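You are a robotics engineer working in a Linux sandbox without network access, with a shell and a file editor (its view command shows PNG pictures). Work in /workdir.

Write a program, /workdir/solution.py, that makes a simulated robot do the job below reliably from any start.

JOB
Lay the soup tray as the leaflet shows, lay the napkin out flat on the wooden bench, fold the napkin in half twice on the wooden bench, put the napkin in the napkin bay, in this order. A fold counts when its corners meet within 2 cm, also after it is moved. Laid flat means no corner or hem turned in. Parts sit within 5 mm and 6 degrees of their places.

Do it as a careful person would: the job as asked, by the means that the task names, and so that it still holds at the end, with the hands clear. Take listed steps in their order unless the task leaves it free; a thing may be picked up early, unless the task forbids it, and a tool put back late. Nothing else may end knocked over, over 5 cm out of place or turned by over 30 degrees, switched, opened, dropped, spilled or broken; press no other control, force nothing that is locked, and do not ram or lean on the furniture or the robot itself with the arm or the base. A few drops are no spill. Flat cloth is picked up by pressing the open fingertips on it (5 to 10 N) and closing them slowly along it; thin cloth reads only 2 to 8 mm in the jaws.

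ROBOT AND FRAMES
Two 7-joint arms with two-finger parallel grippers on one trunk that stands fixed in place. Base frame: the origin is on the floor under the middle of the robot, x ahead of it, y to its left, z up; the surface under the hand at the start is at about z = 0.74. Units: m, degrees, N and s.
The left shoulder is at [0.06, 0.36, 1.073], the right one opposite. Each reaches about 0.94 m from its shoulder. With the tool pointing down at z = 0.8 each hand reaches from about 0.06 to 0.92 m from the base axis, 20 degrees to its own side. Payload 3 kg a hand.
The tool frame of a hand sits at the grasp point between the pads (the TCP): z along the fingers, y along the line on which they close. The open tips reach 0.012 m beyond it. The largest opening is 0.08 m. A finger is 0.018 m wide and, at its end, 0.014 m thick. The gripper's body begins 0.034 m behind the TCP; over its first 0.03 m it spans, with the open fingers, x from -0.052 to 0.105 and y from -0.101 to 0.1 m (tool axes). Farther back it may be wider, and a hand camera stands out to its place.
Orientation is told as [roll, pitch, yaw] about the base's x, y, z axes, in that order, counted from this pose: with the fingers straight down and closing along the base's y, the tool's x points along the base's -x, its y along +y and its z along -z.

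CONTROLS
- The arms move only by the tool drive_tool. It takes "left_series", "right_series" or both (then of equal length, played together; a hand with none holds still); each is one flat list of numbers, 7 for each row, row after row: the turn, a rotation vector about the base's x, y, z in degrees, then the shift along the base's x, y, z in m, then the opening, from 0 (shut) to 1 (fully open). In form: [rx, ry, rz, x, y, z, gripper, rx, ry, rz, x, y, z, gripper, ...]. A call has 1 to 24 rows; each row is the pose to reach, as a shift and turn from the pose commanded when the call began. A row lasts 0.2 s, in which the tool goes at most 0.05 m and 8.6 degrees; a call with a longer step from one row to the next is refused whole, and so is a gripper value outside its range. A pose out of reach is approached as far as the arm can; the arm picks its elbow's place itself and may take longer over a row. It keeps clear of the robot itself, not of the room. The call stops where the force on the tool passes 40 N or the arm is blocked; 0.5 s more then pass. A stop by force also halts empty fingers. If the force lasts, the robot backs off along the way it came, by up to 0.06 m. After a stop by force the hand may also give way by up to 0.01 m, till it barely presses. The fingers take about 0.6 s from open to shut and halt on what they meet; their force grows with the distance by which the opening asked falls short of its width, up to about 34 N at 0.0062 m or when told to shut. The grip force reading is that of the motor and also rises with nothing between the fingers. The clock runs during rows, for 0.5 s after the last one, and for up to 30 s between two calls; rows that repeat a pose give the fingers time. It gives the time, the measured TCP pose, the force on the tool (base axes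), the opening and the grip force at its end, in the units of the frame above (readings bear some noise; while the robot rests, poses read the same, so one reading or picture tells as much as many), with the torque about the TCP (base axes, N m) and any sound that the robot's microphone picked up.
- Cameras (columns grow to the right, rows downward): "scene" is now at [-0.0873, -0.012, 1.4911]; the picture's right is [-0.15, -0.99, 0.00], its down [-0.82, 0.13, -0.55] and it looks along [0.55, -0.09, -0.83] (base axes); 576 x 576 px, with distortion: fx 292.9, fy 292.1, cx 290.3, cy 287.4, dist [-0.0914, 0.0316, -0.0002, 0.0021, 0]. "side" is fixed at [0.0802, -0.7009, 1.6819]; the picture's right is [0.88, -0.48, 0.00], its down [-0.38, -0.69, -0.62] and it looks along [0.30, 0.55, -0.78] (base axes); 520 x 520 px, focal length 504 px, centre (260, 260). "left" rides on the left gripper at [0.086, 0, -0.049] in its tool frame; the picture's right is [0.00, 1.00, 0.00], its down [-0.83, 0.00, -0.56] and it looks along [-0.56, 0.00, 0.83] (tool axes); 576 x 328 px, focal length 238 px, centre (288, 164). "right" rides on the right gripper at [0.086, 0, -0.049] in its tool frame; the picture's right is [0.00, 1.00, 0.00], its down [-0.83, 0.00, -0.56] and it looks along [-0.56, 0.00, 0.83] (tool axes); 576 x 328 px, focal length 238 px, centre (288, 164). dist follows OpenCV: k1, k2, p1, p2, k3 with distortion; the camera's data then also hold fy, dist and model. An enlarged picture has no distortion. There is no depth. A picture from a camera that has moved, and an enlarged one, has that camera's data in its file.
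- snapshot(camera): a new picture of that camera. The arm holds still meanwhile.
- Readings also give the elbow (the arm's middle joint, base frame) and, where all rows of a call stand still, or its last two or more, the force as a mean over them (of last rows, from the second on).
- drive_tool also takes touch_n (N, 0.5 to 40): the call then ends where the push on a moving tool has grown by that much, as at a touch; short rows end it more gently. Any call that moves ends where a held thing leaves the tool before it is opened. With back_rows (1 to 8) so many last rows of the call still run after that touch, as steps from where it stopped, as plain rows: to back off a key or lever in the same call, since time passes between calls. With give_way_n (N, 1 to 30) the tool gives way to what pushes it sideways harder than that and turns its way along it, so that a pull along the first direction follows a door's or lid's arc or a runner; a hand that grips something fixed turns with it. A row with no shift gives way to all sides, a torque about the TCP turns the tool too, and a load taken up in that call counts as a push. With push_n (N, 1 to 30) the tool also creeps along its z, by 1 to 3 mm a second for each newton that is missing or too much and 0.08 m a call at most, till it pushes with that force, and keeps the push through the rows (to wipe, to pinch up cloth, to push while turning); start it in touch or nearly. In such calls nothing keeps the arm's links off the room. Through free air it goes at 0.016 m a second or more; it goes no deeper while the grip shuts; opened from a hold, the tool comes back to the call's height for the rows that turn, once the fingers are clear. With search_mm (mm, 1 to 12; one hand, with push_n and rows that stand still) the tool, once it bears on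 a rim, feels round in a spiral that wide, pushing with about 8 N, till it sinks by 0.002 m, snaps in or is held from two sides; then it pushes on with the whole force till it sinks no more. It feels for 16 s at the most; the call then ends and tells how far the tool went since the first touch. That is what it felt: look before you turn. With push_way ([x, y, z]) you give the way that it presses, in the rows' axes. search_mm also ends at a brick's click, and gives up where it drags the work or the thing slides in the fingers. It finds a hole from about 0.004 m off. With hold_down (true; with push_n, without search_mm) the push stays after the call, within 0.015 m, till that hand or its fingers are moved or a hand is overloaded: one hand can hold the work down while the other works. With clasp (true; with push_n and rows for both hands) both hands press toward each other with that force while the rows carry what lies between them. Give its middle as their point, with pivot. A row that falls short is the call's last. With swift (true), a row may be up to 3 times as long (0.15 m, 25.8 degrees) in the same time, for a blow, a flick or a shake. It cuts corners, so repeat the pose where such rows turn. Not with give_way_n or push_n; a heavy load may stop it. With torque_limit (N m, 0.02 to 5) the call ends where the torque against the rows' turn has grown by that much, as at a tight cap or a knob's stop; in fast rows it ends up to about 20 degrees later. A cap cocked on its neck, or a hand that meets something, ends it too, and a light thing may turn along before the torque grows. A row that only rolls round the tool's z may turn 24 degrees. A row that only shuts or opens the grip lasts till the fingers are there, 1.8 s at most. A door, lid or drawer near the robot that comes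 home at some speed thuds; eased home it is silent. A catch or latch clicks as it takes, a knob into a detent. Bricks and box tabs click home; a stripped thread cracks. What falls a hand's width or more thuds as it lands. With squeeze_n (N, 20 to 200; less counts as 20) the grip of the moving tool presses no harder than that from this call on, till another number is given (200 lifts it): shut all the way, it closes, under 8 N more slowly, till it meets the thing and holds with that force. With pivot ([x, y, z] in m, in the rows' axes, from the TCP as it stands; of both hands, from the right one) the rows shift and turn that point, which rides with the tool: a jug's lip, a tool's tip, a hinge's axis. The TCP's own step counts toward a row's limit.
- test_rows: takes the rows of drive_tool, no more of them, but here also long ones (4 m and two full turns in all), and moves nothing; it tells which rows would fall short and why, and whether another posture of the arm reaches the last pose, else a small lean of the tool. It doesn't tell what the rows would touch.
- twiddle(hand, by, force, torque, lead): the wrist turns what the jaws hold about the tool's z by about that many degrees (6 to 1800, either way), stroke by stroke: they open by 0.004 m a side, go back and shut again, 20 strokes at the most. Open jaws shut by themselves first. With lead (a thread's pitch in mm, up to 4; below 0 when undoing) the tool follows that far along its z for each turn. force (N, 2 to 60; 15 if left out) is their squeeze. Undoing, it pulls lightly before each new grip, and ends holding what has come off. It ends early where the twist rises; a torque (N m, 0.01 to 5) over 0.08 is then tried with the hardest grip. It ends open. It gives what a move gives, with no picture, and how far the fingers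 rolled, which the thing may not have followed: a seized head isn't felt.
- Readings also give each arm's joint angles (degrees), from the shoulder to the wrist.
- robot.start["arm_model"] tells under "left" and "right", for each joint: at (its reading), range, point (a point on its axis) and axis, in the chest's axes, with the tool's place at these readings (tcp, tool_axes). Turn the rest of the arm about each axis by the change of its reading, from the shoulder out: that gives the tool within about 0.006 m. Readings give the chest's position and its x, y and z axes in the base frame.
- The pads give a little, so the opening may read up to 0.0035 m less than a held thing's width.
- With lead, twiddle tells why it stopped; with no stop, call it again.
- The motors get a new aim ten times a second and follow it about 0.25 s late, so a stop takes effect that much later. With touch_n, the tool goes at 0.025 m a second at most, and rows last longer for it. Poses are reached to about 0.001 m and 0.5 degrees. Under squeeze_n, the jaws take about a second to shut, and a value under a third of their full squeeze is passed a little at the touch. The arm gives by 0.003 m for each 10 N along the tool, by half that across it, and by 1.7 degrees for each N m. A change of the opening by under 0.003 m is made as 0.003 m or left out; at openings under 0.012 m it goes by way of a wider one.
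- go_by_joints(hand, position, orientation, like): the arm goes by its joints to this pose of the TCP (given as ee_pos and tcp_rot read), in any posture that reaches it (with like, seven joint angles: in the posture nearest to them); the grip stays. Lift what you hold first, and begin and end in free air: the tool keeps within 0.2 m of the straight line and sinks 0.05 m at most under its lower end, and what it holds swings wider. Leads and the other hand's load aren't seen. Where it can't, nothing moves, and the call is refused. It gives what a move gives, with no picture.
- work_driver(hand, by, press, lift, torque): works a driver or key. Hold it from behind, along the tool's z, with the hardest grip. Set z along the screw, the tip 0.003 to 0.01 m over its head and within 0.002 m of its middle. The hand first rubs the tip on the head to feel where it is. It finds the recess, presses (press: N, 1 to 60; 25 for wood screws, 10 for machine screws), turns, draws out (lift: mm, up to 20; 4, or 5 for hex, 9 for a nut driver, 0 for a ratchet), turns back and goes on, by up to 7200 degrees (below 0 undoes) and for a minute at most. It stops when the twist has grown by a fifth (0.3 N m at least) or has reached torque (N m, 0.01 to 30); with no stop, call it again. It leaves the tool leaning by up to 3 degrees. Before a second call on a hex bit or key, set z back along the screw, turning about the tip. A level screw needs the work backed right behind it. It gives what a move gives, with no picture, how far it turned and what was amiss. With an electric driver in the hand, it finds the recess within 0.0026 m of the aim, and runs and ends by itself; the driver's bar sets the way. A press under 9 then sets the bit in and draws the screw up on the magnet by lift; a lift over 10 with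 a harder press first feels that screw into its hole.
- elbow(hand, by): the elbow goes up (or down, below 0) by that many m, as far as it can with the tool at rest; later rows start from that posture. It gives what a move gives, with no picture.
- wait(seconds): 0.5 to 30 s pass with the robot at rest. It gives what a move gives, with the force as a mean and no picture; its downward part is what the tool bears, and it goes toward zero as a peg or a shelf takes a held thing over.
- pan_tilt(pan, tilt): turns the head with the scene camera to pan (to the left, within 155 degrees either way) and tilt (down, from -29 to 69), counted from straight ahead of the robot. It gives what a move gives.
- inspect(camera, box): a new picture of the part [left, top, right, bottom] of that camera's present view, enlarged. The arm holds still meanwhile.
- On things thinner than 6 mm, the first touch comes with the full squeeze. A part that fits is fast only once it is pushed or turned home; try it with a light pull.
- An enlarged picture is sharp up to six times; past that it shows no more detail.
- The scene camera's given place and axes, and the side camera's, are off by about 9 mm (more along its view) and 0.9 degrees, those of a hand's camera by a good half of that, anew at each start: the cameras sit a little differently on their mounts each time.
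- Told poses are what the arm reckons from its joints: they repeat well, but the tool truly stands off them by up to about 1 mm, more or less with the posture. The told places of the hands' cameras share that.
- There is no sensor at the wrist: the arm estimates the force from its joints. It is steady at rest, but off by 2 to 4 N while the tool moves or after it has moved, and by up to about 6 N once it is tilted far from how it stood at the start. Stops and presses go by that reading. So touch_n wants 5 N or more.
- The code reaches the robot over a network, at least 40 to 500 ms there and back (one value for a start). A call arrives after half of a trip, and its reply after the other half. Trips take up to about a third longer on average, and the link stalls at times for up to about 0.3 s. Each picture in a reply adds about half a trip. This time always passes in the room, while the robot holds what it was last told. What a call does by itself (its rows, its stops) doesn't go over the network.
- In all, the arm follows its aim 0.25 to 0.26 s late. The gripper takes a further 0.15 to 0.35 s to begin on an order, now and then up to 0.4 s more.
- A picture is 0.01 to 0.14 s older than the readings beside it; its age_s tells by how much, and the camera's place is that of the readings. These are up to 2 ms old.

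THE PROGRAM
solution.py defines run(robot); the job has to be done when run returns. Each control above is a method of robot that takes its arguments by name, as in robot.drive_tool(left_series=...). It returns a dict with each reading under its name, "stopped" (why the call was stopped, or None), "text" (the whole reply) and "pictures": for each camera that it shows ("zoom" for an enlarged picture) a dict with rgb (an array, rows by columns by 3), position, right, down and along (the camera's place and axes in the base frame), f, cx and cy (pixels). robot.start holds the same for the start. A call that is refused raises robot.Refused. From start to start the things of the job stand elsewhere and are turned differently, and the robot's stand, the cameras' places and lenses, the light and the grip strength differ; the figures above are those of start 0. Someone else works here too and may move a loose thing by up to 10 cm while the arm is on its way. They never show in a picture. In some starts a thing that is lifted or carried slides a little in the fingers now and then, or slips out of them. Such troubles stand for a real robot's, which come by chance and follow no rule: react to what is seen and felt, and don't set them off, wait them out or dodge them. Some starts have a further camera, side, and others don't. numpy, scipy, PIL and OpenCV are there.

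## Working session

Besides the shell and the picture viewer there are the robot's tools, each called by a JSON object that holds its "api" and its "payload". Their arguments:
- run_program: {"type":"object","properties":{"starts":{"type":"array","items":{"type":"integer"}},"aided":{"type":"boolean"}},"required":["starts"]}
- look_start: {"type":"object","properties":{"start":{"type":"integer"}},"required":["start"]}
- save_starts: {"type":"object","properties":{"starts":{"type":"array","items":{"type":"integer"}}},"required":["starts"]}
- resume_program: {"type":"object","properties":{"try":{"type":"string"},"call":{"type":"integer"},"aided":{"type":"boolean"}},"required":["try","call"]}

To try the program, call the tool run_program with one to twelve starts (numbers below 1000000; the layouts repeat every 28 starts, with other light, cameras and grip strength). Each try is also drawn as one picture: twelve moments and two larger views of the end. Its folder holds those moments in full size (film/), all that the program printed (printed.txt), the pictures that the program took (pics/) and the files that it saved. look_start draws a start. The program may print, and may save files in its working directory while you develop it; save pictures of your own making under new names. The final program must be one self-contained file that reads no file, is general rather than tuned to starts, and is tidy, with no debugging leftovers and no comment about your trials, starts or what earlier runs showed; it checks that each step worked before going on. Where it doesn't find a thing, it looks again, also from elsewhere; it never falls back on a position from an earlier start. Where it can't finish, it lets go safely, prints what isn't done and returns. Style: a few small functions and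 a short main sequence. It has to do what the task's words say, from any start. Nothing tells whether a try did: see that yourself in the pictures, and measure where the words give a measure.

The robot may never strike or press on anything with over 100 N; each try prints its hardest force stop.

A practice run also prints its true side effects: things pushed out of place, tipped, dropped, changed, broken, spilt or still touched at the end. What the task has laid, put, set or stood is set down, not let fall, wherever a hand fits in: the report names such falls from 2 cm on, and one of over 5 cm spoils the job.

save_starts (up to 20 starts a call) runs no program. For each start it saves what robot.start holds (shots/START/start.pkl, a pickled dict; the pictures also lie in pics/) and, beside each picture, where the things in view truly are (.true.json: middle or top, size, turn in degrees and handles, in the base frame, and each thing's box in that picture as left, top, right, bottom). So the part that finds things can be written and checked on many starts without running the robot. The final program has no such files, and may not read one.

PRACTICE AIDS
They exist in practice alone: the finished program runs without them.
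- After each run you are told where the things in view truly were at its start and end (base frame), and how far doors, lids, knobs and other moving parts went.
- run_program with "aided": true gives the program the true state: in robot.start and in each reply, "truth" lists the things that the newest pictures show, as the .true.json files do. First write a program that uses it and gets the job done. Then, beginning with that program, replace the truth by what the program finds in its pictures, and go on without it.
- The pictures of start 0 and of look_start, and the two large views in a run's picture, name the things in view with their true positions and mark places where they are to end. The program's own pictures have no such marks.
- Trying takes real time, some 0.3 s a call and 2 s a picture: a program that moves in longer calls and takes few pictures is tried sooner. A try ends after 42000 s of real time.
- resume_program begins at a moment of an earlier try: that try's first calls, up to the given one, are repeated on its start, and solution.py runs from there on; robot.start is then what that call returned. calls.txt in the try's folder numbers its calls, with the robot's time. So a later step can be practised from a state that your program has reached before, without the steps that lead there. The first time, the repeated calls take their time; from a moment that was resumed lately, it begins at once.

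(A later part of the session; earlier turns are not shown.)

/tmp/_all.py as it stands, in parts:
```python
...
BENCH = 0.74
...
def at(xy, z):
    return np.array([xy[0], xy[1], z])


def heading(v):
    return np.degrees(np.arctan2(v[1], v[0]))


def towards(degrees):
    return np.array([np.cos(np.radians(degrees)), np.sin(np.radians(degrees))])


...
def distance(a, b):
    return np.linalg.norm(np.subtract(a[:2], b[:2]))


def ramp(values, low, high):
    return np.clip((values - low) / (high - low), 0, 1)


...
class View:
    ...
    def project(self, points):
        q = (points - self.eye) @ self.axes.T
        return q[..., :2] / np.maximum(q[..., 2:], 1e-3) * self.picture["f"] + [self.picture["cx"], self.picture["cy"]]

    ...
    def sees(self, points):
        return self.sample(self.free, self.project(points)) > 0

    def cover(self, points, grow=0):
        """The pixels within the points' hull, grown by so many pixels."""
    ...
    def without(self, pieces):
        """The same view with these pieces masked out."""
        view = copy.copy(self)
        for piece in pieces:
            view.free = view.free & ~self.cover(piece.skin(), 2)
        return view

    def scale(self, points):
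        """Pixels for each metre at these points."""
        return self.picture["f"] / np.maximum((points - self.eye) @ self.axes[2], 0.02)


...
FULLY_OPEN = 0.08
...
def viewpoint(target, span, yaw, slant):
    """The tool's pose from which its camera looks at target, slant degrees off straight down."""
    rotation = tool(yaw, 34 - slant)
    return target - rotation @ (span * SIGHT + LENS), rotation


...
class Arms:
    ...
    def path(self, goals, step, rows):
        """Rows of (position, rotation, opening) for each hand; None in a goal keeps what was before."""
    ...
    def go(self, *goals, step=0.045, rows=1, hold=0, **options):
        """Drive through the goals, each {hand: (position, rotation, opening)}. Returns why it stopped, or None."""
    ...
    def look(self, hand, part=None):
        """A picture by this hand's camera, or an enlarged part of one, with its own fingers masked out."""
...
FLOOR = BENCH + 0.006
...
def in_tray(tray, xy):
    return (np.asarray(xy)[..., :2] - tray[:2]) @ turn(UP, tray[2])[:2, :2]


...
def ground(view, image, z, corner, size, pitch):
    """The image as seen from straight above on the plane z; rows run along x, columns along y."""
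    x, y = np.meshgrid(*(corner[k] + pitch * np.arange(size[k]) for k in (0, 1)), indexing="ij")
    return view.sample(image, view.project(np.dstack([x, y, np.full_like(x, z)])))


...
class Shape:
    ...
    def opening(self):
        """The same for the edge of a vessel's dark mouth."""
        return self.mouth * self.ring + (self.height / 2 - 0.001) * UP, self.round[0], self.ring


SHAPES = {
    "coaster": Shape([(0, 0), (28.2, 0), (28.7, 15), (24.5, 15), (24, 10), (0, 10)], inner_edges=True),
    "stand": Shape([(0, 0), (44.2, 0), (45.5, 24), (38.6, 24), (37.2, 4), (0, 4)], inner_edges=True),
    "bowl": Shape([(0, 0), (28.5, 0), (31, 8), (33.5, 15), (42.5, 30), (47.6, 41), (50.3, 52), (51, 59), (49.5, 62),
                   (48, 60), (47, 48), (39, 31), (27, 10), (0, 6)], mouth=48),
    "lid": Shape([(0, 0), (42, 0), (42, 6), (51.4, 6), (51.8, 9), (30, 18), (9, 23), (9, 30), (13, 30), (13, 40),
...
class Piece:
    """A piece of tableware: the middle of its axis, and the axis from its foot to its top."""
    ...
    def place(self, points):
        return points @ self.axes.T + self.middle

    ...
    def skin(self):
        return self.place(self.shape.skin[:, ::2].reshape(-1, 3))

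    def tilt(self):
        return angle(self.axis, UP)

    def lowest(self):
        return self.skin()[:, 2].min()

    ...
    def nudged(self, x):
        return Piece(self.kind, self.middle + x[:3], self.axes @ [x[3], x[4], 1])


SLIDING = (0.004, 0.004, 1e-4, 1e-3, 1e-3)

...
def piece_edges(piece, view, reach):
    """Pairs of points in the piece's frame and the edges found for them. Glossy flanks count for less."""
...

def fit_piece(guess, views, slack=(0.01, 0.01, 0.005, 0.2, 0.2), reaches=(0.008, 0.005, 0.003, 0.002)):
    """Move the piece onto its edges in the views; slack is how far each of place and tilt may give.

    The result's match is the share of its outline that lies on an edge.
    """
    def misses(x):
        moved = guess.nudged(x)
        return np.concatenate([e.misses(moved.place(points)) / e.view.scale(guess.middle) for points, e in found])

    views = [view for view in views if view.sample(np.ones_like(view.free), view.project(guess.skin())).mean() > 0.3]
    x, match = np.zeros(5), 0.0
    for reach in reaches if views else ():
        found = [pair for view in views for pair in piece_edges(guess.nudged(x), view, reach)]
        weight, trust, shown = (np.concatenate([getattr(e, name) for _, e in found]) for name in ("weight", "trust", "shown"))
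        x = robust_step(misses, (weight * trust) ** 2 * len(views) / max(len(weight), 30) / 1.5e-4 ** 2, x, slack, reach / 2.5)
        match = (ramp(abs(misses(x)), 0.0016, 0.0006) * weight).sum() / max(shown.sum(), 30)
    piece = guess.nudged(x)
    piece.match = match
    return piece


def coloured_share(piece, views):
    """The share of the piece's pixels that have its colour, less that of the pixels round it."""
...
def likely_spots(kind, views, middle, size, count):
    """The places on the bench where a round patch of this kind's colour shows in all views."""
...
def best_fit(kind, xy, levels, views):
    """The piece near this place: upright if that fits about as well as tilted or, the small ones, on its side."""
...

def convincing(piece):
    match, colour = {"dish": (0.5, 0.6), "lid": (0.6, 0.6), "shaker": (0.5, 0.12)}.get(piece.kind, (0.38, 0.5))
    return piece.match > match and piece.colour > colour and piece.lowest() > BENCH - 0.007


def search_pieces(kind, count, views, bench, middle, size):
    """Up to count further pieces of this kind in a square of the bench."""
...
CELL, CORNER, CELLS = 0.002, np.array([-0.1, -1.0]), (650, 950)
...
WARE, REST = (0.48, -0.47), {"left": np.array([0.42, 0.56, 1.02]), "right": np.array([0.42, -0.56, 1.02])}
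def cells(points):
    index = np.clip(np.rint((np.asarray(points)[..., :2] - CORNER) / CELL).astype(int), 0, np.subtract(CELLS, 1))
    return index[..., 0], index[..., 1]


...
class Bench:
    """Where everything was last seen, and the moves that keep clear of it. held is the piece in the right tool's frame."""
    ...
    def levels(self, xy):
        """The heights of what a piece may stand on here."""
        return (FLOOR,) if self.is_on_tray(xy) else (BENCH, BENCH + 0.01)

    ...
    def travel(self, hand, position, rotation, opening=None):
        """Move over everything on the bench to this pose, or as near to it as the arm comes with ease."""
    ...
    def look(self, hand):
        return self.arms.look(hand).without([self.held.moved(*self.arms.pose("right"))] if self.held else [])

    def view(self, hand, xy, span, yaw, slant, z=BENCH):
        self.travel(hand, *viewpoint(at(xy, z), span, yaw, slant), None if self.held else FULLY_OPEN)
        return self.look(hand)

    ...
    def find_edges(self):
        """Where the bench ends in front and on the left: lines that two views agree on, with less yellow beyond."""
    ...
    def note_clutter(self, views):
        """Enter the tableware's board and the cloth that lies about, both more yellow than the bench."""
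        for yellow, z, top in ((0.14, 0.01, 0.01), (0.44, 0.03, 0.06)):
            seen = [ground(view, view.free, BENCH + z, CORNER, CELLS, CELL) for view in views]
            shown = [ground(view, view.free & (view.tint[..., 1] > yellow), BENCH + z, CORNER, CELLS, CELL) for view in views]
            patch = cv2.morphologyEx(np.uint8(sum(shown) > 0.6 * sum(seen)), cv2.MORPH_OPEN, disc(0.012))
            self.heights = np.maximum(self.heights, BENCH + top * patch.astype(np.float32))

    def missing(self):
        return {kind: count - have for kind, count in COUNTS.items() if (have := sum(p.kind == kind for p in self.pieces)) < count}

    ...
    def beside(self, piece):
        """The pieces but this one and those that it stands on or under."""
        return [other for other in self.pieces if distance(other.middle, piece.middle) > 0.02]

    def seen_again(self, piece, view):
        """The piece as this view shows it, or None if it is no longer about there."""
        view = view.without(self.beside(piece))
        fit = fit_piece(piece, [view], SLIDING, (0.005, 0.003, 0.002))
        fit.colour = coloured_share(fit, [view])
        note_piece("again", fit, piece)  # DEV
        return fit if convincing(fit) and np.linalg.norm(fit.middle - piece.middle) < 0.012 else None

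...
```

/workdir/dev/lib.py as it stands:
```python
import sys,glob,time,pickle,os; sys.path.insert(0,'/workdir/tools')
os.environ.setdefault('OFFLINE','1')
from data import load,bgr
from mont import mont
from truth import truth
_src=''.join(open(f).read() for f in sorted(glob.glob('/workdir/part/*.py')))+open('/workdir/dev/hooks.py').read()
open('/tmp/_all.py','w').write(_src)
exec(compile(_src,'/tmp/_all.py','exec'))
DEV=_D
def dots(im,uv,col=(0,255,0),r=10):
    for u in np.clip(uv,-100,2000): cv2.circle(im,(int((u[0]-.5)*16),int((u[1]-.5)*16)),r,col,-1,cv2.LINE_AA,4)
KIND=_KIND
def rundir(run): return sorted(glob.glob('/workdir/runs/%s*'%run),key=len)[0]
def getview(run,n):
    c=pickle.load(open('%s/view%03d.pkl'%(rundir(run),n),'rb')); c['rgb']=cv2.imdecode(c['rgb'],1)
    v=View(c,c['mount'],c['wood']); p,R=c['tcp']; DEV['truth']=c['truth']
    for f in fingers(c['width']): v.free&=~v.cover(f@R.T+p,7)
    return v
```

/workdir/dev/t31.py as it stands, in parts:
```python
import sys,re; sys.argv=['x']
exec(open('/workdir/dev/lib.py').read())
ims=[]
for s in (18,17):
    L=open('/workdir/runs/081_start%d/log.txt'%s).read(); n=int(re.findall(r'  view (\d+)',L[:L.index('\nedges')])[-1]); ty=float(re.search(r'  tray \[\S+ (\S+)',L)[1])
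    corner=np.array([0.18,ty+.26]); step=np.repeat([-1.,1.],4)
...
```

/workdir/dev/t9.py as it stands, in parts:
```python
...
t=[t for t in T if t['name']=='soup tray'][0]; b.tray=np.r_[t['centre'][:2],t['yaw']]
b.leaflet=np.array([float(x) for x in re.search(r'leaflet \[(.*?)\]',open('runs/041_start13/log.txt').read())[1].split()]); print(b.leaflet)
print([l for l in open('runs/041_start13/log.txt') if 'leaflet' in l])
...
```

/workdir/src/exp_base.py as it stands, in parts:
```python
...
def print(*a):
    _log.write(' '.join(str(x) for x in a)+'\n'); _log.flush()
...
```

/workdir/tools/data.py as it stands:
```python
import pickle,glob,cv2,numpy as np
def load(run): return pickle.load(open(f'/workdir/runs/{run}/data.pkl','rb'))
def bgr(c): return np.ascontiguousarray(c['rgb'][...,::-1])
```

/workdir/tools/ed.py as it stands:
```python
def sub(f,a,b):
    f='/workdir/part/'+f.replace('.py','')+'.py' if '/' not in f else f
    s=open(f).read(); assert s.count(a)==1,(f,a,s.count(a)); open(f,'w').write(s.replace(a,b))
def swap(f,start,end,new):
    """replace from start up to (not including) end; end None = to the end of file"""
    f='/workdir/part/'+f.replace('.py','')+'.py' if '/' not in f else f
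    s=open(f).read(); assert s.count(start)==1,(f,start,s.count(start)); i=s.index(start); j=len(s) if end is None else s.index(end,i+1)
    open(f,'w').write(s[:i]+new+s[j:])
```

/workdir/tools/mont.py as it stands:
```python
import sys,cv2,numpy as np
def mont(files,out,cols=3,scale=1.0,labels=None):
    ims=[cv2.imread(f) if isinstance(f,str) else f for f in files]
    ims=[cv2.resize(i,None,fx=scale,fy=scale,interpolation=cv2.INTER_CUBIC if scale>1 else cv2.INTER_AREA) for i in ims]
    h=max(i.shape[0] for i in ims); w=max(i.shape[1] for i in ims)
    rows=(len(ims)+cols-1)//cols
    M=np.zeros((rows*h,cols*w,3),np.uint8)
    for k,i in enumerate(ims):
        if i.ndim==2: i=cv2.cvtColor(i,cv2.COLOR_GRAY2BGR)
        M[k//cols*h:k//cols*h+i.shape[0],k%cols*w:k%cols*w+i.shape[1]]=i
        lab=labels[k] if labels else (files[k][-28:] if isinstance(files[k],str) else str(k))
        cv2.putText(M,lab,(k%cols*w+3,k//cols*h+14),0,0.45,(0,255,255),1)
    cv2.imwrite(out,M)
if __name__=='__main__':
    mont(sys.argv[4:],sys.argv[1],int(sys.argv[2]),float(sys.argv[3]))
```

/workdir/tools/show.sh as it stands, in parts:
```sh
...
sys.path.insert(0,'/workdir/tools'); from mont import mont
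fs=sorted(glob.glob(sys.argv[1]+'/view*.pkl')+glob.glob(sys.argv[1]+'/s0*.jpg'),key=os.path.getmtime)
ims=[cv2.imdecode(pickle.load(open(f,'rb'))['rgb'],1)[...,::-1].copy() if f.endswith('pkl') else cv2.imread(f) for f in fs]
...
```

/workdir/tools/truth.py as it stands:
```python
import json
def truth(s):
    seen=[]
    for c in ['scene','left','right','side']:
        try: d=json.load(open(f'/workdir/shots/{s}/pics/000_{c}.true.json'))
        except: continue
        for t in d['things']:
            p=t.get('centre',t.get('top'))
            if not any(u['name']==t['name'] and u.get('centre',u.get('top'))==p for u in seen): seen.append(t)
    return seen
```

View /workdir/view/a.png

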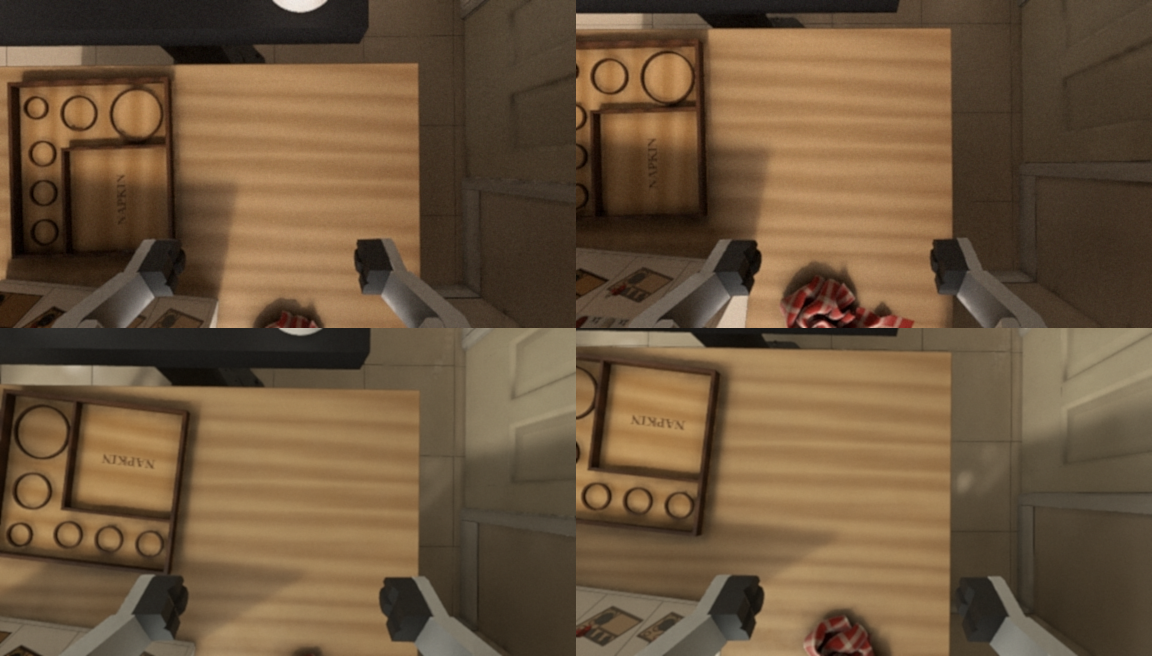

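```bash
cd /workdir && cat tools/ed.py && python - <<'E'
import sys; sys.path.insert(0,'/workdir/tools')
from ed import sub,swap
sub('50_bench','''            yellow = ground(view, view.tint.sum(2), BENCH, corner, (170, 260), CELL)
            rises.append([np.correlate(np.median(yellow[:110, :130], axis=1), step), np.correlate(np.median(yellow[90:], axis=0), -step)])''',
'''            wood = ground(view, ramp(view.tint.sum(2), -0.2, 0) * ramp(view.light, -1.4, -0.4), BENCH, corner, (170, 260), CELL)
            rises.append([np.correlate(np.median(wood[:110, :130], axis=1), step), np.correlate(np.median(wood[90:], axis=0), -step)])''')
sub('50_bench','lines that two views agree on, with less yellow beyond."""','lines that two views agree on, with no bright wood beyond."""')
sub('50_bench','''        """Whether a piece can stand here, as far as the leaflet and the clutter go."""
        ahead, across = in_tray(self.leaflet, xy)
        return self.heights[cells(xy)] < BENCH + 0.02 and not (-0.005 < ahead < 0.25 and abs(across) < 0.21)''',
'''        """Whether a piece can stand here, as far as the bench's edges, the leaflet and the clutter go."""
        ahead, across = in_tray(self.leaflet, xy)
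        on_bench = xy[0] > self.front + 0.012 and xy[1] < self.left - 0.012
        return on_bench and self.heights[cells(xy)] < BENCH + 0.02 and not (-0.005 < ahead < 0.25 and abs(across) < 0.21)''')
sub('50_bench','''        self.travel(hand, *viewpoint(at(xy, z), span, yaw, slant), None if self.held else FULLY_OPEN)
        return self.look(hand)''','''        """A picture of this place from so far away, or from as near to that as the arm gets."""
        with contextlib.suppress(Unfinished):
            self.travel(hand, *viewpoint(at(xy, z), span, yaw, slant), None if self.held else FULLY_OPEN)
        return self.look(hand)''')
sub('45_find','''        share = np.maximum(ramp(light, -0.7, -1.2) * ramp(red - 0.4 * yellow, 0.22, 0.1), pale * ramp(light, -0.1, -0.5))
''','''        dark = np.maximum(ramp(light, -0.7, -1.2) * ramp(red - 0.4 * yellow, 0.22, 0.1), pale * ramp(light, -0.1, -0.5))
        share = np.maximum(ramp(light, -1.8, -2.4), 0.75 * dark)
''')
sub('45_find','''piece.match - (piece.lowest() < BENCH - 0.007))''','''piece.match - (piece.lowest() < BENCH - 0.007) - (piece.tilt() > 115))''')
E
cat > dev/t32.py <<'E'
"""replay edges, the first search and seen_again on saved views"""
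import sys,re; A=sys.argv[1:]; sys.argv=['x']
import os; os.environ['OFFLINE']='0'
exec(open('/workdir/dev/lib.py').read())
import collections
class A0: pass
S=collections.defaultdict(list)
_np=note_piece
def note_piece(tag,p,before=None):
    T=[t for t in DEV['truth'] if KIND.get(t['name'])==p.kind]
    if T:
        t=min(T,key=lambda t:distance(t['centre'],p.middle)); S[p.kind,tag].append((p.match,p.colour,1000*np.linalg.norm(p.middle-t['centre']),cur))
for d in sorted(sum((glob.glob('/workdir/runs/%s*'%a) for a in A[1:]),[])):
    run=d.split('/')[-1]; L=open(d+'/log.txt').read(); cur=run
    nv=lambda key:int(re.findall(r'  view (\d+)',L[:L.index(key)])[-1])
    b=Bench(None); b.tray=np.array(re.search(r'  tray \[(.*?)\]',L)[1].split(),float); b.leaflet=np.array(re.search(r'  leaflet \[(.*?)\]',L)[1].split(),float)
    b.front,b.left=.23,.6
    if '\nedges' in L:
        V=[getview(run,nv('\nedges')+k) for k in(-1,0)]; b.view=lambda *a:V.pop(0); b.find_edges()
    out='%s edges %.3f %.3f'%(run,b.front,b.left)
    if 's' in A[0]:
        n=nv('  leaflet'); V=[getview(run,n+k) for k in(1,2,3)]; b.note_clutter(V)
        for kind,count in b.missing().items(): b.pieces+=search_pieces(kind,count,V,b,WARE,1.6*.42)
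        for p in b.pieces:
            t=min((t for t in DEV['truth'] if KIND.get(t['name'])==p.kind),key=lambda t:distance(t['centre'],p.middle)); e=1000*np.linalg.norm(p.middle-t['centre'])
            if e>3 or abs(p.tilt()-t['tilt'])>6: out+=' %s e%.0f t%.0f/%d m%.2f'%(p.kind,e,p.tilt(),t['tilt'],p.match)
        out+=' missing %s'%b.missing()
    if 'a' in A[0]:
        for n in range(nv('  leaflet')+4,nv('STEP lay the tray') if 'STEP lay the tray' in L else min(55,len(glob.glob(d+'/view*.pkl'))),2):
            v=getview(run,n); cur=(run,n)
            P=[Piece(KIND[t['name']],t['centre']) for t in DEV['truth'] if t['name'] in KIND and t['tilt']<1]; b.pieces=P
            for p in P:
                if p.kind in('dish','lid','bowl') and not any(q.middle[2]>p.middle[2] and distance(q.middle,p.middle)<.02 for q in P) and v.without(b.beside(p)).sees(p.skin()).mean()>.7 and v.scale(p.middle)>500: b.seen_again(p,v)
    print(out,flush=True)
for k in sorted(S):
    t=np.array([x[:3] for x in S[k] if x[2]<5]); f=sorted([x for x in S[k] if x[2]>20],key=lambda x:-x[0]-.5*x[1])[:3]
    print(k,len(t),'m',np.percentile(t[:,0],[0,3,10,50]).round(2),'c',np.percentile(t[:,1],[0,3,10,50]).round(2),'false',[(round(x[0],2),round(float(x[1]),2)) for x in f])
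E
time python dev/t32.py sa 081
```

```text
def sub(f,a,b):
    f='/workdir/part/'+f.replace('.py','')+'.py' if '/' not in f else f
    s=open(f).read(); assert s.count(a)==1,(f,a,s.count(a)); open(f,'w').write(s.replace(a,b))
def swap(f,start,end,new):
    """replace from start up to (not including) end; end None = to the end of file"""
    f='/workdir/part/'+f.replace('.py','')+'.py' if '/' not in f else f
    s=open(f).read(); assert s.count(start)==1,(f,start,s.count(start)); i=s.index(start); j=len(s) if end is None else s.index(end,i+1)
    open(f,'w').write(s[:i]+new+s[j:])
081_start10 edges 0.230 0.592 dish e9 t153/25 m0.62 missing {}
081_start14 edges 0.280 0.541 missing {}
081_start16 edges 0.280 0.642 missing {}
081_start17 edges 0.228 0.591 missing {}
081_start18 edges 0.228 0.592 missing {}
081_start19 edges 0.280 0.493 missing {}
081_start2 edges 0.282 0.591 missing {}
081_start23 edges 0.278 0.543 dish e3 t0/0 m0.63 missing {}
081_start4 edges 0.230 0.592 missing {}
081_start6 edges 0.232 0.592 shaker e3 t0/0 m0.62 missing {}
081_start8 edges 0.280 0.543 missing {}
081_start9 edges 0.232 0.541 missing {}
('bowl', 'again') 46 m [0.23 0.52 0.55 0.75] c [0.46 0.5  0.56 0.79] false []
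('bowl', 'candidate') 12 m [0.65 0.66 0.68 0.71] c [0.72 0.72 0.73 0.74] false [(np.float64(0.16), 0.39), (np.float64(0.18), 0.27), (np.float64(0.18), 0.2)]
('coaster', 'candidate') 12 m [0.49 0.49 0.5  0.57] c [0.67 0.7  0.77 0.85] false [(np.float64(0.45), 0.15), (np.float64(0.3), 0.41), (np.float64(0.39), 0.21)]
('dish', 'again') 266 m [0.01 0.41 0.5  0.7 ] c [-0.09  0.53  0.58  0.72] false []
('dish', 'candidate') 35 m [0.57 0.58 0.62 0.74] c [0.68 0.68 0.69 0.72] false [(np.float64(0.89), 0.46), (np.float64(0.57), 0.44), (np.float64(0.44), 0.39)]
('lid', 'again') 86 m [0.4  0.52 0.63 0.86] c [0.48 0.5  0.54 0.62] false []
('lid', 'candidate') 12 m [0.8  0.81 0.84 0.94] c [0.63 0.63 0.63 0.66] false [(np.float64(0.73), 0.76), (np.float64(0.72), 0.75), (np.float64(0.71), 0.74)]
('shaker', 'candidate') 15 m [0.52 0.54 0.59 0.69] c [0.22 0.23 0.25 0.36] false [(np.float64(0.33), 0.51), (np.float64(0.46), 0.22), (np.float64(0.45), 0.17)]
('stand', 'candidate') 12 m [0.59 0.59 0.59 0.69] c [0.91 0.91 0.92 0.97] false [(np.float64(0.32), 0.82), (np.float64(0.19), 0.99), (np.float64(0.24), 0.89)]
('tumbler', 'candidate') 24 m [0.48 0.48 0.51 0.6 ] c [0.81 0.81 0.81 0.85] false [(np.float64(0.31), 0.43), (np.float64(0.29), 0.3), (np.float64(0.36), 0.11)]
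real	1m21.869s
user	1m21.322s
sys	0m0.794s
```

```bash
cd /workdir && cat > dev/t33.py <<'E'
import sys,re; sys.argv=['x']
exec(open('/workdir/dev/lib.py').read())
V=[getview('081_start10',n) for n in(11,12,13)]
T=[t for t in DEV['truth'] if t['name']=='sauce dish' and t['tilt']==25][0]; print(T)
_bo=best_of
def best_of(fits):
    fits=list(fits); print([(round(f.tilt()),round(f.match,2),round(1000*(f.lowest()-BENCH)),((f.middle-T['centre'])*1000).round().astype(int).tolist()) for f in fits]); return _bo(fits)
sp=likely_spots('dish',V,WARE,1.6*.42,20); xy=min(sp,key=lambda x:distance(x,T['centre'])); print(xy)
p=best_fit('dish',xy,(BENCH,BENCH+.01),V); print(p.tilt())
E
python dev/t33.py | sed 's/np.float64//g'
```

```text
{'name': 'sauce dish', 'centre': [0.619, -0.403, 0.763], 'size': [0.052, 0.052, 0.034], 'yaw': 99.0, 'tilt': 25, 'foot_top_z': [0.734, 0.791]}
[ 0.618 -0.404]
[(0, (0.53), 0, [1, 0, -6]), (0, (0.33), 10, [-3, -3, 4])]
[(21, (0.48), -10, [6, 2, -11]), (70, (0.5), 3, [-4, 1, 1]), (73, (0.49), 2, [-3, -3, 1]), (53, (0.55), -1, [4, -5, -1]), (53, (0.44), 1, [4, -4, 2]), (47, (0.58), -6, [8, 2, -6]), (46, (0.53), -5, [6, 5, -5]), (54, (0.52), -1, [3, 6, -1]), (73, (0.4), -8, [2, 3, -10])]
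[(31, (0.48), -11, [7, 3, -11]), (34, (0.5), -10, [8, 2, -10]), (41, (0.52), -9, [8, 3, -9]), (40, (0.51), -9, [8, 3, -9]), (36, (0.5), -10, [8, 3, -10]), (37, (0.5), -10, [8, 3, -9]), (38, (0.5), -9, [8, 3, -9]), (153, (0.62), 6, [-2, -1, 9])]
153.2018920336157
```

```bash
cd /workdir && cat >> dev/t33.py <<'E'
F=[fit_piece(Piece('dish',T['centre'],at(towards(a)*np.sin(np.radians(t)),np.cos(np.radians(t)))),V,reaches=(.004,.003,.002)) for t in(25,45,65) for a in range(0,360,30)]
F.sort(key=lambda f:-f.match); print([(round(f.tilt()),round(heading(f.axis)),round(f.match,2),round(1000*(f.lowest()-BENCH)),((f.middle-T['centre'])*1000).round().astype(int).tolist()) for f in F[:6]])
ims=[]
for f in (F[0],p):
  row=[]
  for v in V:
    u=v.project(np.array(T['centre'])); k=9; M=np.array([[k,0,200-k*(u[0]-.5)],[0,k,200-k*(u[1]-.5)]])
    a=cv2.warpAffine(np.ascontiguousarray(v.picture['rgb'][...,::-1]),M,(400,400),flags=cv2.INTER_CUBIC); a=np.uint8(255*(a/255.)**.6)
    for pts,e in piece_edges(f,v,.003):
        for q,w,g in zip(v.project(f.place(pts)),e.weight,e.found):
            cv2.circle(a,tuple(np.int32((q-u)*k+200)),2,(0,255,0),-1); cv2.circle(a,tuple(np.int32((g-u)*k+200)),1,(0,0,int(255*w)),-1)
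    row.append(a)
  ims.append(np.hstack(row))
cv2.imwrite('/workdir/view/a.png',np.vstack(ims))
E
python dev/t33.py | sed 's/np.float64//g' | tail -1
```

```text
[(33, -1, (0.65), -1, [-1, 0, -1]), (51, -157, (0.63), -4, [7, 2, -4]), (8, -36, (0.62), -3, [0, 1, -7]), (32, 8, (0.62), -2, [-1, 0, -2]), (33, 14, (0.61), -3, [0, 0, -3]), (33, 4, (0.61), -2, [-1, 0, -1])]
```

View /workdir/view/a.png

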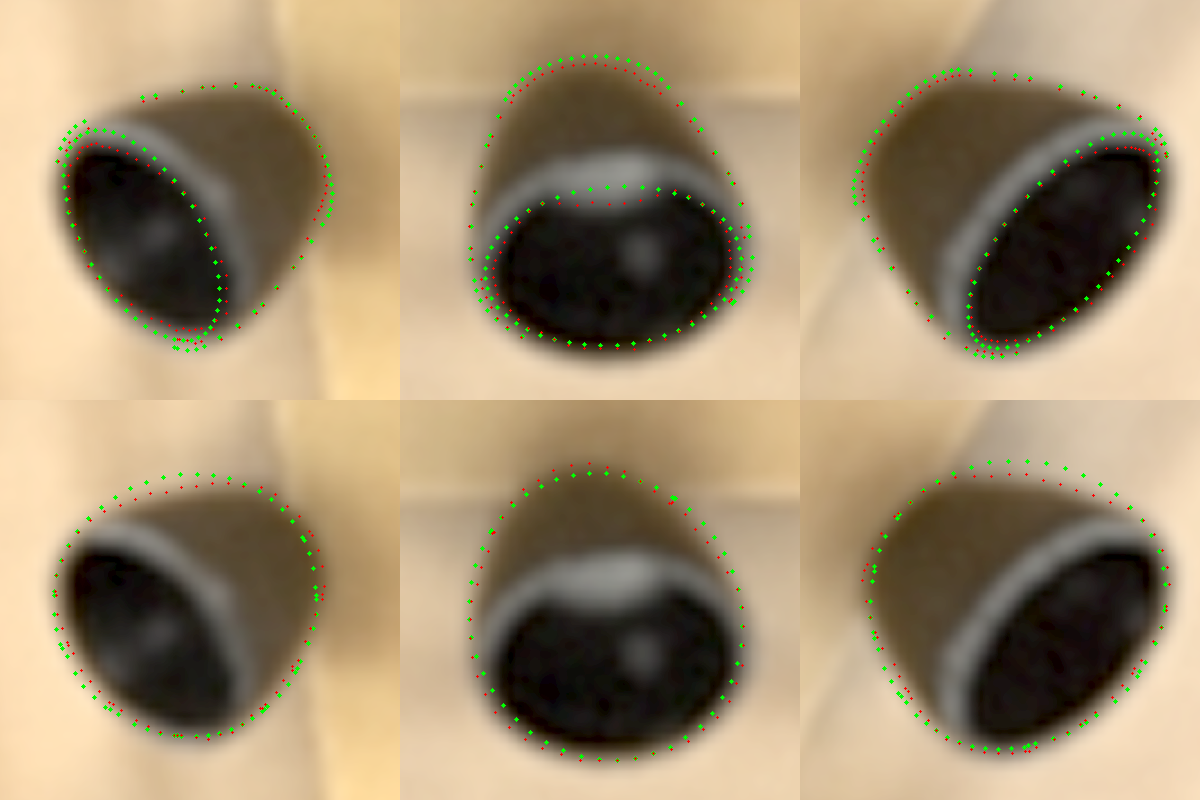

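```bash
cd /workdir && python - <<'E'
import sys; sys.path.insert(0,'/workdir/tools')
from ed import sub,swap
sub('45_find','share = np.maximum(ramp(light, -1.8, -2.4), 0.75 * dark)','share = np.maximum(ramp(light, -1.8, -2.4), dark * (0.75 if kind == "dish" else 1))')
swap('45_find','def best_of(fits):','def convincing','''def mouth_darkness(piece, views):
    """How much darker a vessel's mouth is than the rest of it, in log brightness."""
    contrasts = []
    for view in views:
        mouth = view.cover(piece.place(piece.shape.opening()[0])) & view.free
        wall = view.cover(piece.skin(), 1) & view.free & ~mouth
        if mouth.sum() > 10 and wall.sum() > 10:
            contrasts.append((view.light[wall > 0].mean() - view.light[mouth > 0].mean()) * ((view.eye - piece.middle) @ piece.axis > 0))
    return np.mean(contrasts) if contrasts else 0.0


def merit(piece, views):
    return piece.match + (0.3 * mouth_darkness(piece, views) if piece.kind == "dish" else 0) - (piece.lowest() < BENCH - 0.005)


def best_fit(kind, xy, levels, views):
    """The piece near this place: upright if that fits about as well as leaning or, the small ones, on its side."""
    def best_of(guesses, *options):
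        return max((fit_piece(guess, views, *options) for guess in guesses), key=lambda piece: merit(piece, views))

    shape = SHAPES[kind]
    shifts = [(0, 0)] + [0.008 * towards(a) for a in range(0, 360, 90)] * shape.inner_edges
    upright = best_of([Piece(kind, at(xy[:2] + shift, z + shape.height / 2)) for z in levels for shift in shifts], (0.01, 0.01, *SLIDING[2:]))
    rises = {"dish": (0.45, 2.0), "shaker": (0.0,), "tumbler": (0.0,)}.get(kind, ())
    first = best_of([upright] + [Piece(kind, at(xy, levels[0] + 0.9 * shape.radius), at(towards(a), rise)) for a in range(0, 360, 45) for rise in rises],
                    LOOSE, (0.005, 0.004, 0.003) if kind == "dish" else REACHES)
    shakes = [[0, 0, 0, *0.3 * towards(a)] for a in range(0, 360, 90)] + [[*d * first.axis, 0, 0] for d in (-0.008, 0, 0.008)]
    guesses = [first.nudged(np.array(x)) for x in shakes] + [Piece(kind, first.middle, -first.axis)] * int(first.tilt() > 45)
    piece = best_of(guesses, LOOSE, REACHES[1:] if kind == "dish" else REACHES)
    if piece.tilt() < 30:
        upright = best_of([upright] + [Piece(kind, at(piece.middle, z + shape.height / 2)) for z in levels], SLIDING, REACHES[1:])
        note("   upright", kind, upright.match / (piece.match + 1e-9), piece.tilt(), piece.match, merit(upright, views) - merit(piece, views), piece.middle - upright.middle)  # DEV
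        if upright.match > 0.85 * piece.match or (piece.tilt() < 4 and np.linalg.norm(piece.middle - upright.middle) < 0.005):
            piece = upright
    piece.colour = coloured_share(piece, views)
    return piece


''')
sub('45_find','SLIDING = (0.004, 0.004, 1e-4, 1e-3, 1e-3)','''# How far a fit may move a piece in x, y, z and tilt, and how far from its outline edges are sought, round by round.
SLIDING, LOOSE = (0.004, 0.004, 1e-4, 1e-3, 1e-3), (0.01, 0.01, 0.005, 0.2, 0.2)
REACHES = (0.008, 0.005, 0.003, 0.002)''')
sub('45_find','def fit_piece(guess, views, slack=(0.01, 0.01, 0.005, 0.2, 0.2), reaches=(0.008, 0.005, 0.003, 0.002)):','def fit_piece(guess, views, slack, reaches=REACHES):')
E
cat > dev/t34.py <<'E'
"""best_fit of every true dish in every search triple / measure triple"""
import sys,re; A=sys.argv[1:]; sys.argv=['x']
import os; os.environ['OFFLINE']='0'
exec(open('/workdir/dev/lib.py').read())
last=[]
def note(*a):
    if a[0]=='   upright': last[:]=a[2:]
kind=A[0]
for d in sorted(sum((glob.glob('/workdir/runs/%s*'%a) for a in A[1:]),[])):
    run=d.split('/')[-1]; L=open(d+'/log.txt').read()
    if '  leaflet' not in L: continue
    tr=[(int(re.findall(r'  view (\d+)',L[:L.index('  leaflet')])[-1])+3,None)]
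    tr+=[(int(re.findall(r'  view (\d+)',L[:m.start()])[-1]),np.array(m[1].split(),float)) for m in re.finditer(r'measured %s \[(.*?)\]'%kind,L)][:3]
    for n,near in tr:
        V=[getview(run,n+k) for k in(-2,-1,0)]; TT=[t for t in DEV['truth'] if t['name'] in KIND]; out=''
        for t in TT:
            c=np.array(t['centre'])
            if KIND[t['name']]!=kind or (near is not None and distance(near,c)>.02): continue
            others=[Piece(KIND[o['name']],o['centre']) for o in TT if o is not t and o['tilt']<5 and distance(o['centre'],c)>.02]
            W=[v.without(others) for v in V]; last[:]=[]
            on=abs(c[2]-SHAPES[kind].height/2-FLOOR)<.005 and c[1]>-.31
            p=best_fit(kind,c[:2]+np.random.RandomState(n).uniform(-.003,.003,2),(FLOOR,) if on else (BENCH,BENCH+.01),W)
            e=1000*np.linalg.norm(p.middle-c)
            if t['tilt'] or p.tilt()>.1 or e>2.5 or near is not None: out+=' | t%d: t%.0f e%.1f m%.2f c%.2f'%(t['tilt'],p.tilt(),e,p.match,p.colour)+(' [r%.2f t%.0f dm%.2f dz%.1f]'%(last[0],last[1],last[3],1000*last[4][2]) if last else '')
        if out: print(run,n,'M' if near is not None else 'S',out,flush=True)
E
ls -d runs/0[5-7]*/ | while read d; do grep -l "  leaflet" $d/log.txt 2>/dev/null; done | cut -d/ -f2 | tr '\n' ' '; time python dev/t34.py dish 081 05 06
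```

```text
060_start0 060_start1 060_start11 060_start12 060_start13 060_start15 060_start21 060_start23 060_start25 060_start3 060_start5 060_start6 068_start0 068_start1 068_start11 068_start12 068_start13 068_start15 068_start21 068_start23 068_start25 068_start3 068_start5 068_start6 072_start10 072_start11 072_start14 072_start16 072_start17 072_start18 072_start19 072_start2 072_start4 072_start6 072_start8 072_start9 073_start0 073_start1 073_start11 073_start12 073_start13 073_start15 073_start20 073_start21 073_start22 073_start3 073_start5 073_start7 060_start0 13 S  | t0: t17 e10.3 m0.00 c0.00 [r0.00 t17 dm0.00 dz0.0] | t0: t17 e10.3 m0.00 c0.00 [r0.00 t17 dm0.00 dz0.0] | t19: t17 e5.5 m0.00 c0.00 [r0.00 t17 dm0.00 dz0.0]
060_start1 13 S  | t0: t17 e2.3 m0.00 c0.00 [r0.00 t17 dm0.00 dz0.0] | t0: t17 e10.3 m0.00 c0.00 [r0.00 t17 dm0.00 dz0.0] | t0: t17 e10.3 m0.00 c0.00 [r0.00 t17 dm0.00 dz0.0]
060_start11 13 S  | t0: t17 e4.6 m0.00 c0.00 [r0.00 t17 dm0.00 dz0.0] | t0: t17 e10.3 m0.00 c0.00 [r0.00 t17 dm0.00 dz0.0] | t0: t17 e2.3 m0.00 c0.00 [r0.00 t17 dm0.00 dz0.0]
060_start12 13 S  | t0: t17 e10.3 m0.00 c0.00 [r0.00 t17 dm0.00 dz0.0] | t0: t17 e10.3 m0.00 c0.00 [r0.00 t17 dm0.00 dz0.0] | t0: t17 e2.3 m0.00 c0.00 [r0.00 t17 dm0.00 dz0.0]
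060_start13 13 S  | t0: t17 e2.3 m0.00 c0.00 [r0.00 t17 dm0.00 dz0.0] | t0: t17 e10.3 m0.00 c0.00 [r0.00 t17 dm0.00 dz0.0] | t66: t17 e5.5 m0.00 c0.00 [r0.00 t17 dm0.00 dz0.0]
060_start15 13 S  | t0: t17 e10.3 m0.00 c0.00 [r0.00 t17 dm0.00 dz0.0] | t0: t17 e10.3 m0.00 c0.00 [r0.00 t17 dm0.00 dz0.0] | t20: t17 e5.5 m0.00 c0.00 [r0.00 t17 dm0.00 dz0.0]
060_start21 13 S  | t0: t17 e2.3 m0.00 c0.00 [r0.00 t17 dm0.00 dz0.0] | t0: t17 e10.3 m0.00 c0.00 [r0.00 t17 dm0.00 dz0.0] | t0: t17 e2.3 m0.00 c0.00 [r0.00 t17 dm0.00 dz0.0]
060_start23 13 S  | t0: t17 e2.3 m0.00 c0.00 [r0.00 t17 dm0.00 dz0.0] | t0: t17 e2.3 m0.00 c0.00 [r0.00 t17 dm0.00 dz0.0] | t22: t17 e5.5 m0.00 c0.00 [r0.00 t17 dm0.00 dz0.0]
060_start25 13 S  | t0: t17 e10.3 m0.00 c0.00 [r0.00 t17 dm0.00 dz0.0] | t0: t17 e10.3 m0.00 c0.00 [r0.00 t17 dm0.00 dz0.0] | t0: t17 e10.3 m0.00 c0.00 [r0.00 t17 dm0.00 dz0.0]
060_start3 13 S  | t0: t17 e2.3 m0.00 c0.00 [r0.00 t17 dm0.00 dz0.0] | t0: t17 e10.3 m0.00 c0.00 [r0.00 t17 dm0.00 dz0.0] | t0: t17 e10.3 m0.00 c0.00 [r0.00 t17 dm0.00 dz0.0]
060_start5 13 S  | t0: t17 e2.3 m0.00 c0.00 [r0.00 t17 dm0.00 dz0.0] | t22: t17 e5.5 m0.00 c0.00 [r0.00 t17 dm0.00 dz0.0] | t66: t17 e6.4 m0.00 c0.00 [r0.00 t17 dm0.00 dz0.0]
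060_start6 13 S  | t0: t17 e10.3 m0.00 c0.00 [r0.00 t17 dm0.00 dz0.0] | t0: t17 e10.3 m0.00 c0.00 [r0.00 t17 dm0.00 dz0.0] | t0: t17 e10.3 m0.00 c0.00 [r0.00 t17 dm0.00 dz0.0]Traceback (most recent call last):
  File "/workdir/dev/t34.py", line 10, in <module>
    run=d.split('/')[-1]; L=open(d+'/log.txt').read()
                            ~~~~^^^^^^^^^^^^^^
FileNotFoundError: [Errno 2] No such file or directory: '/workdir/runs/062_start6/log.txt'

real	0m1.874s
user	0m1.973s
sys	0m0.084s
```

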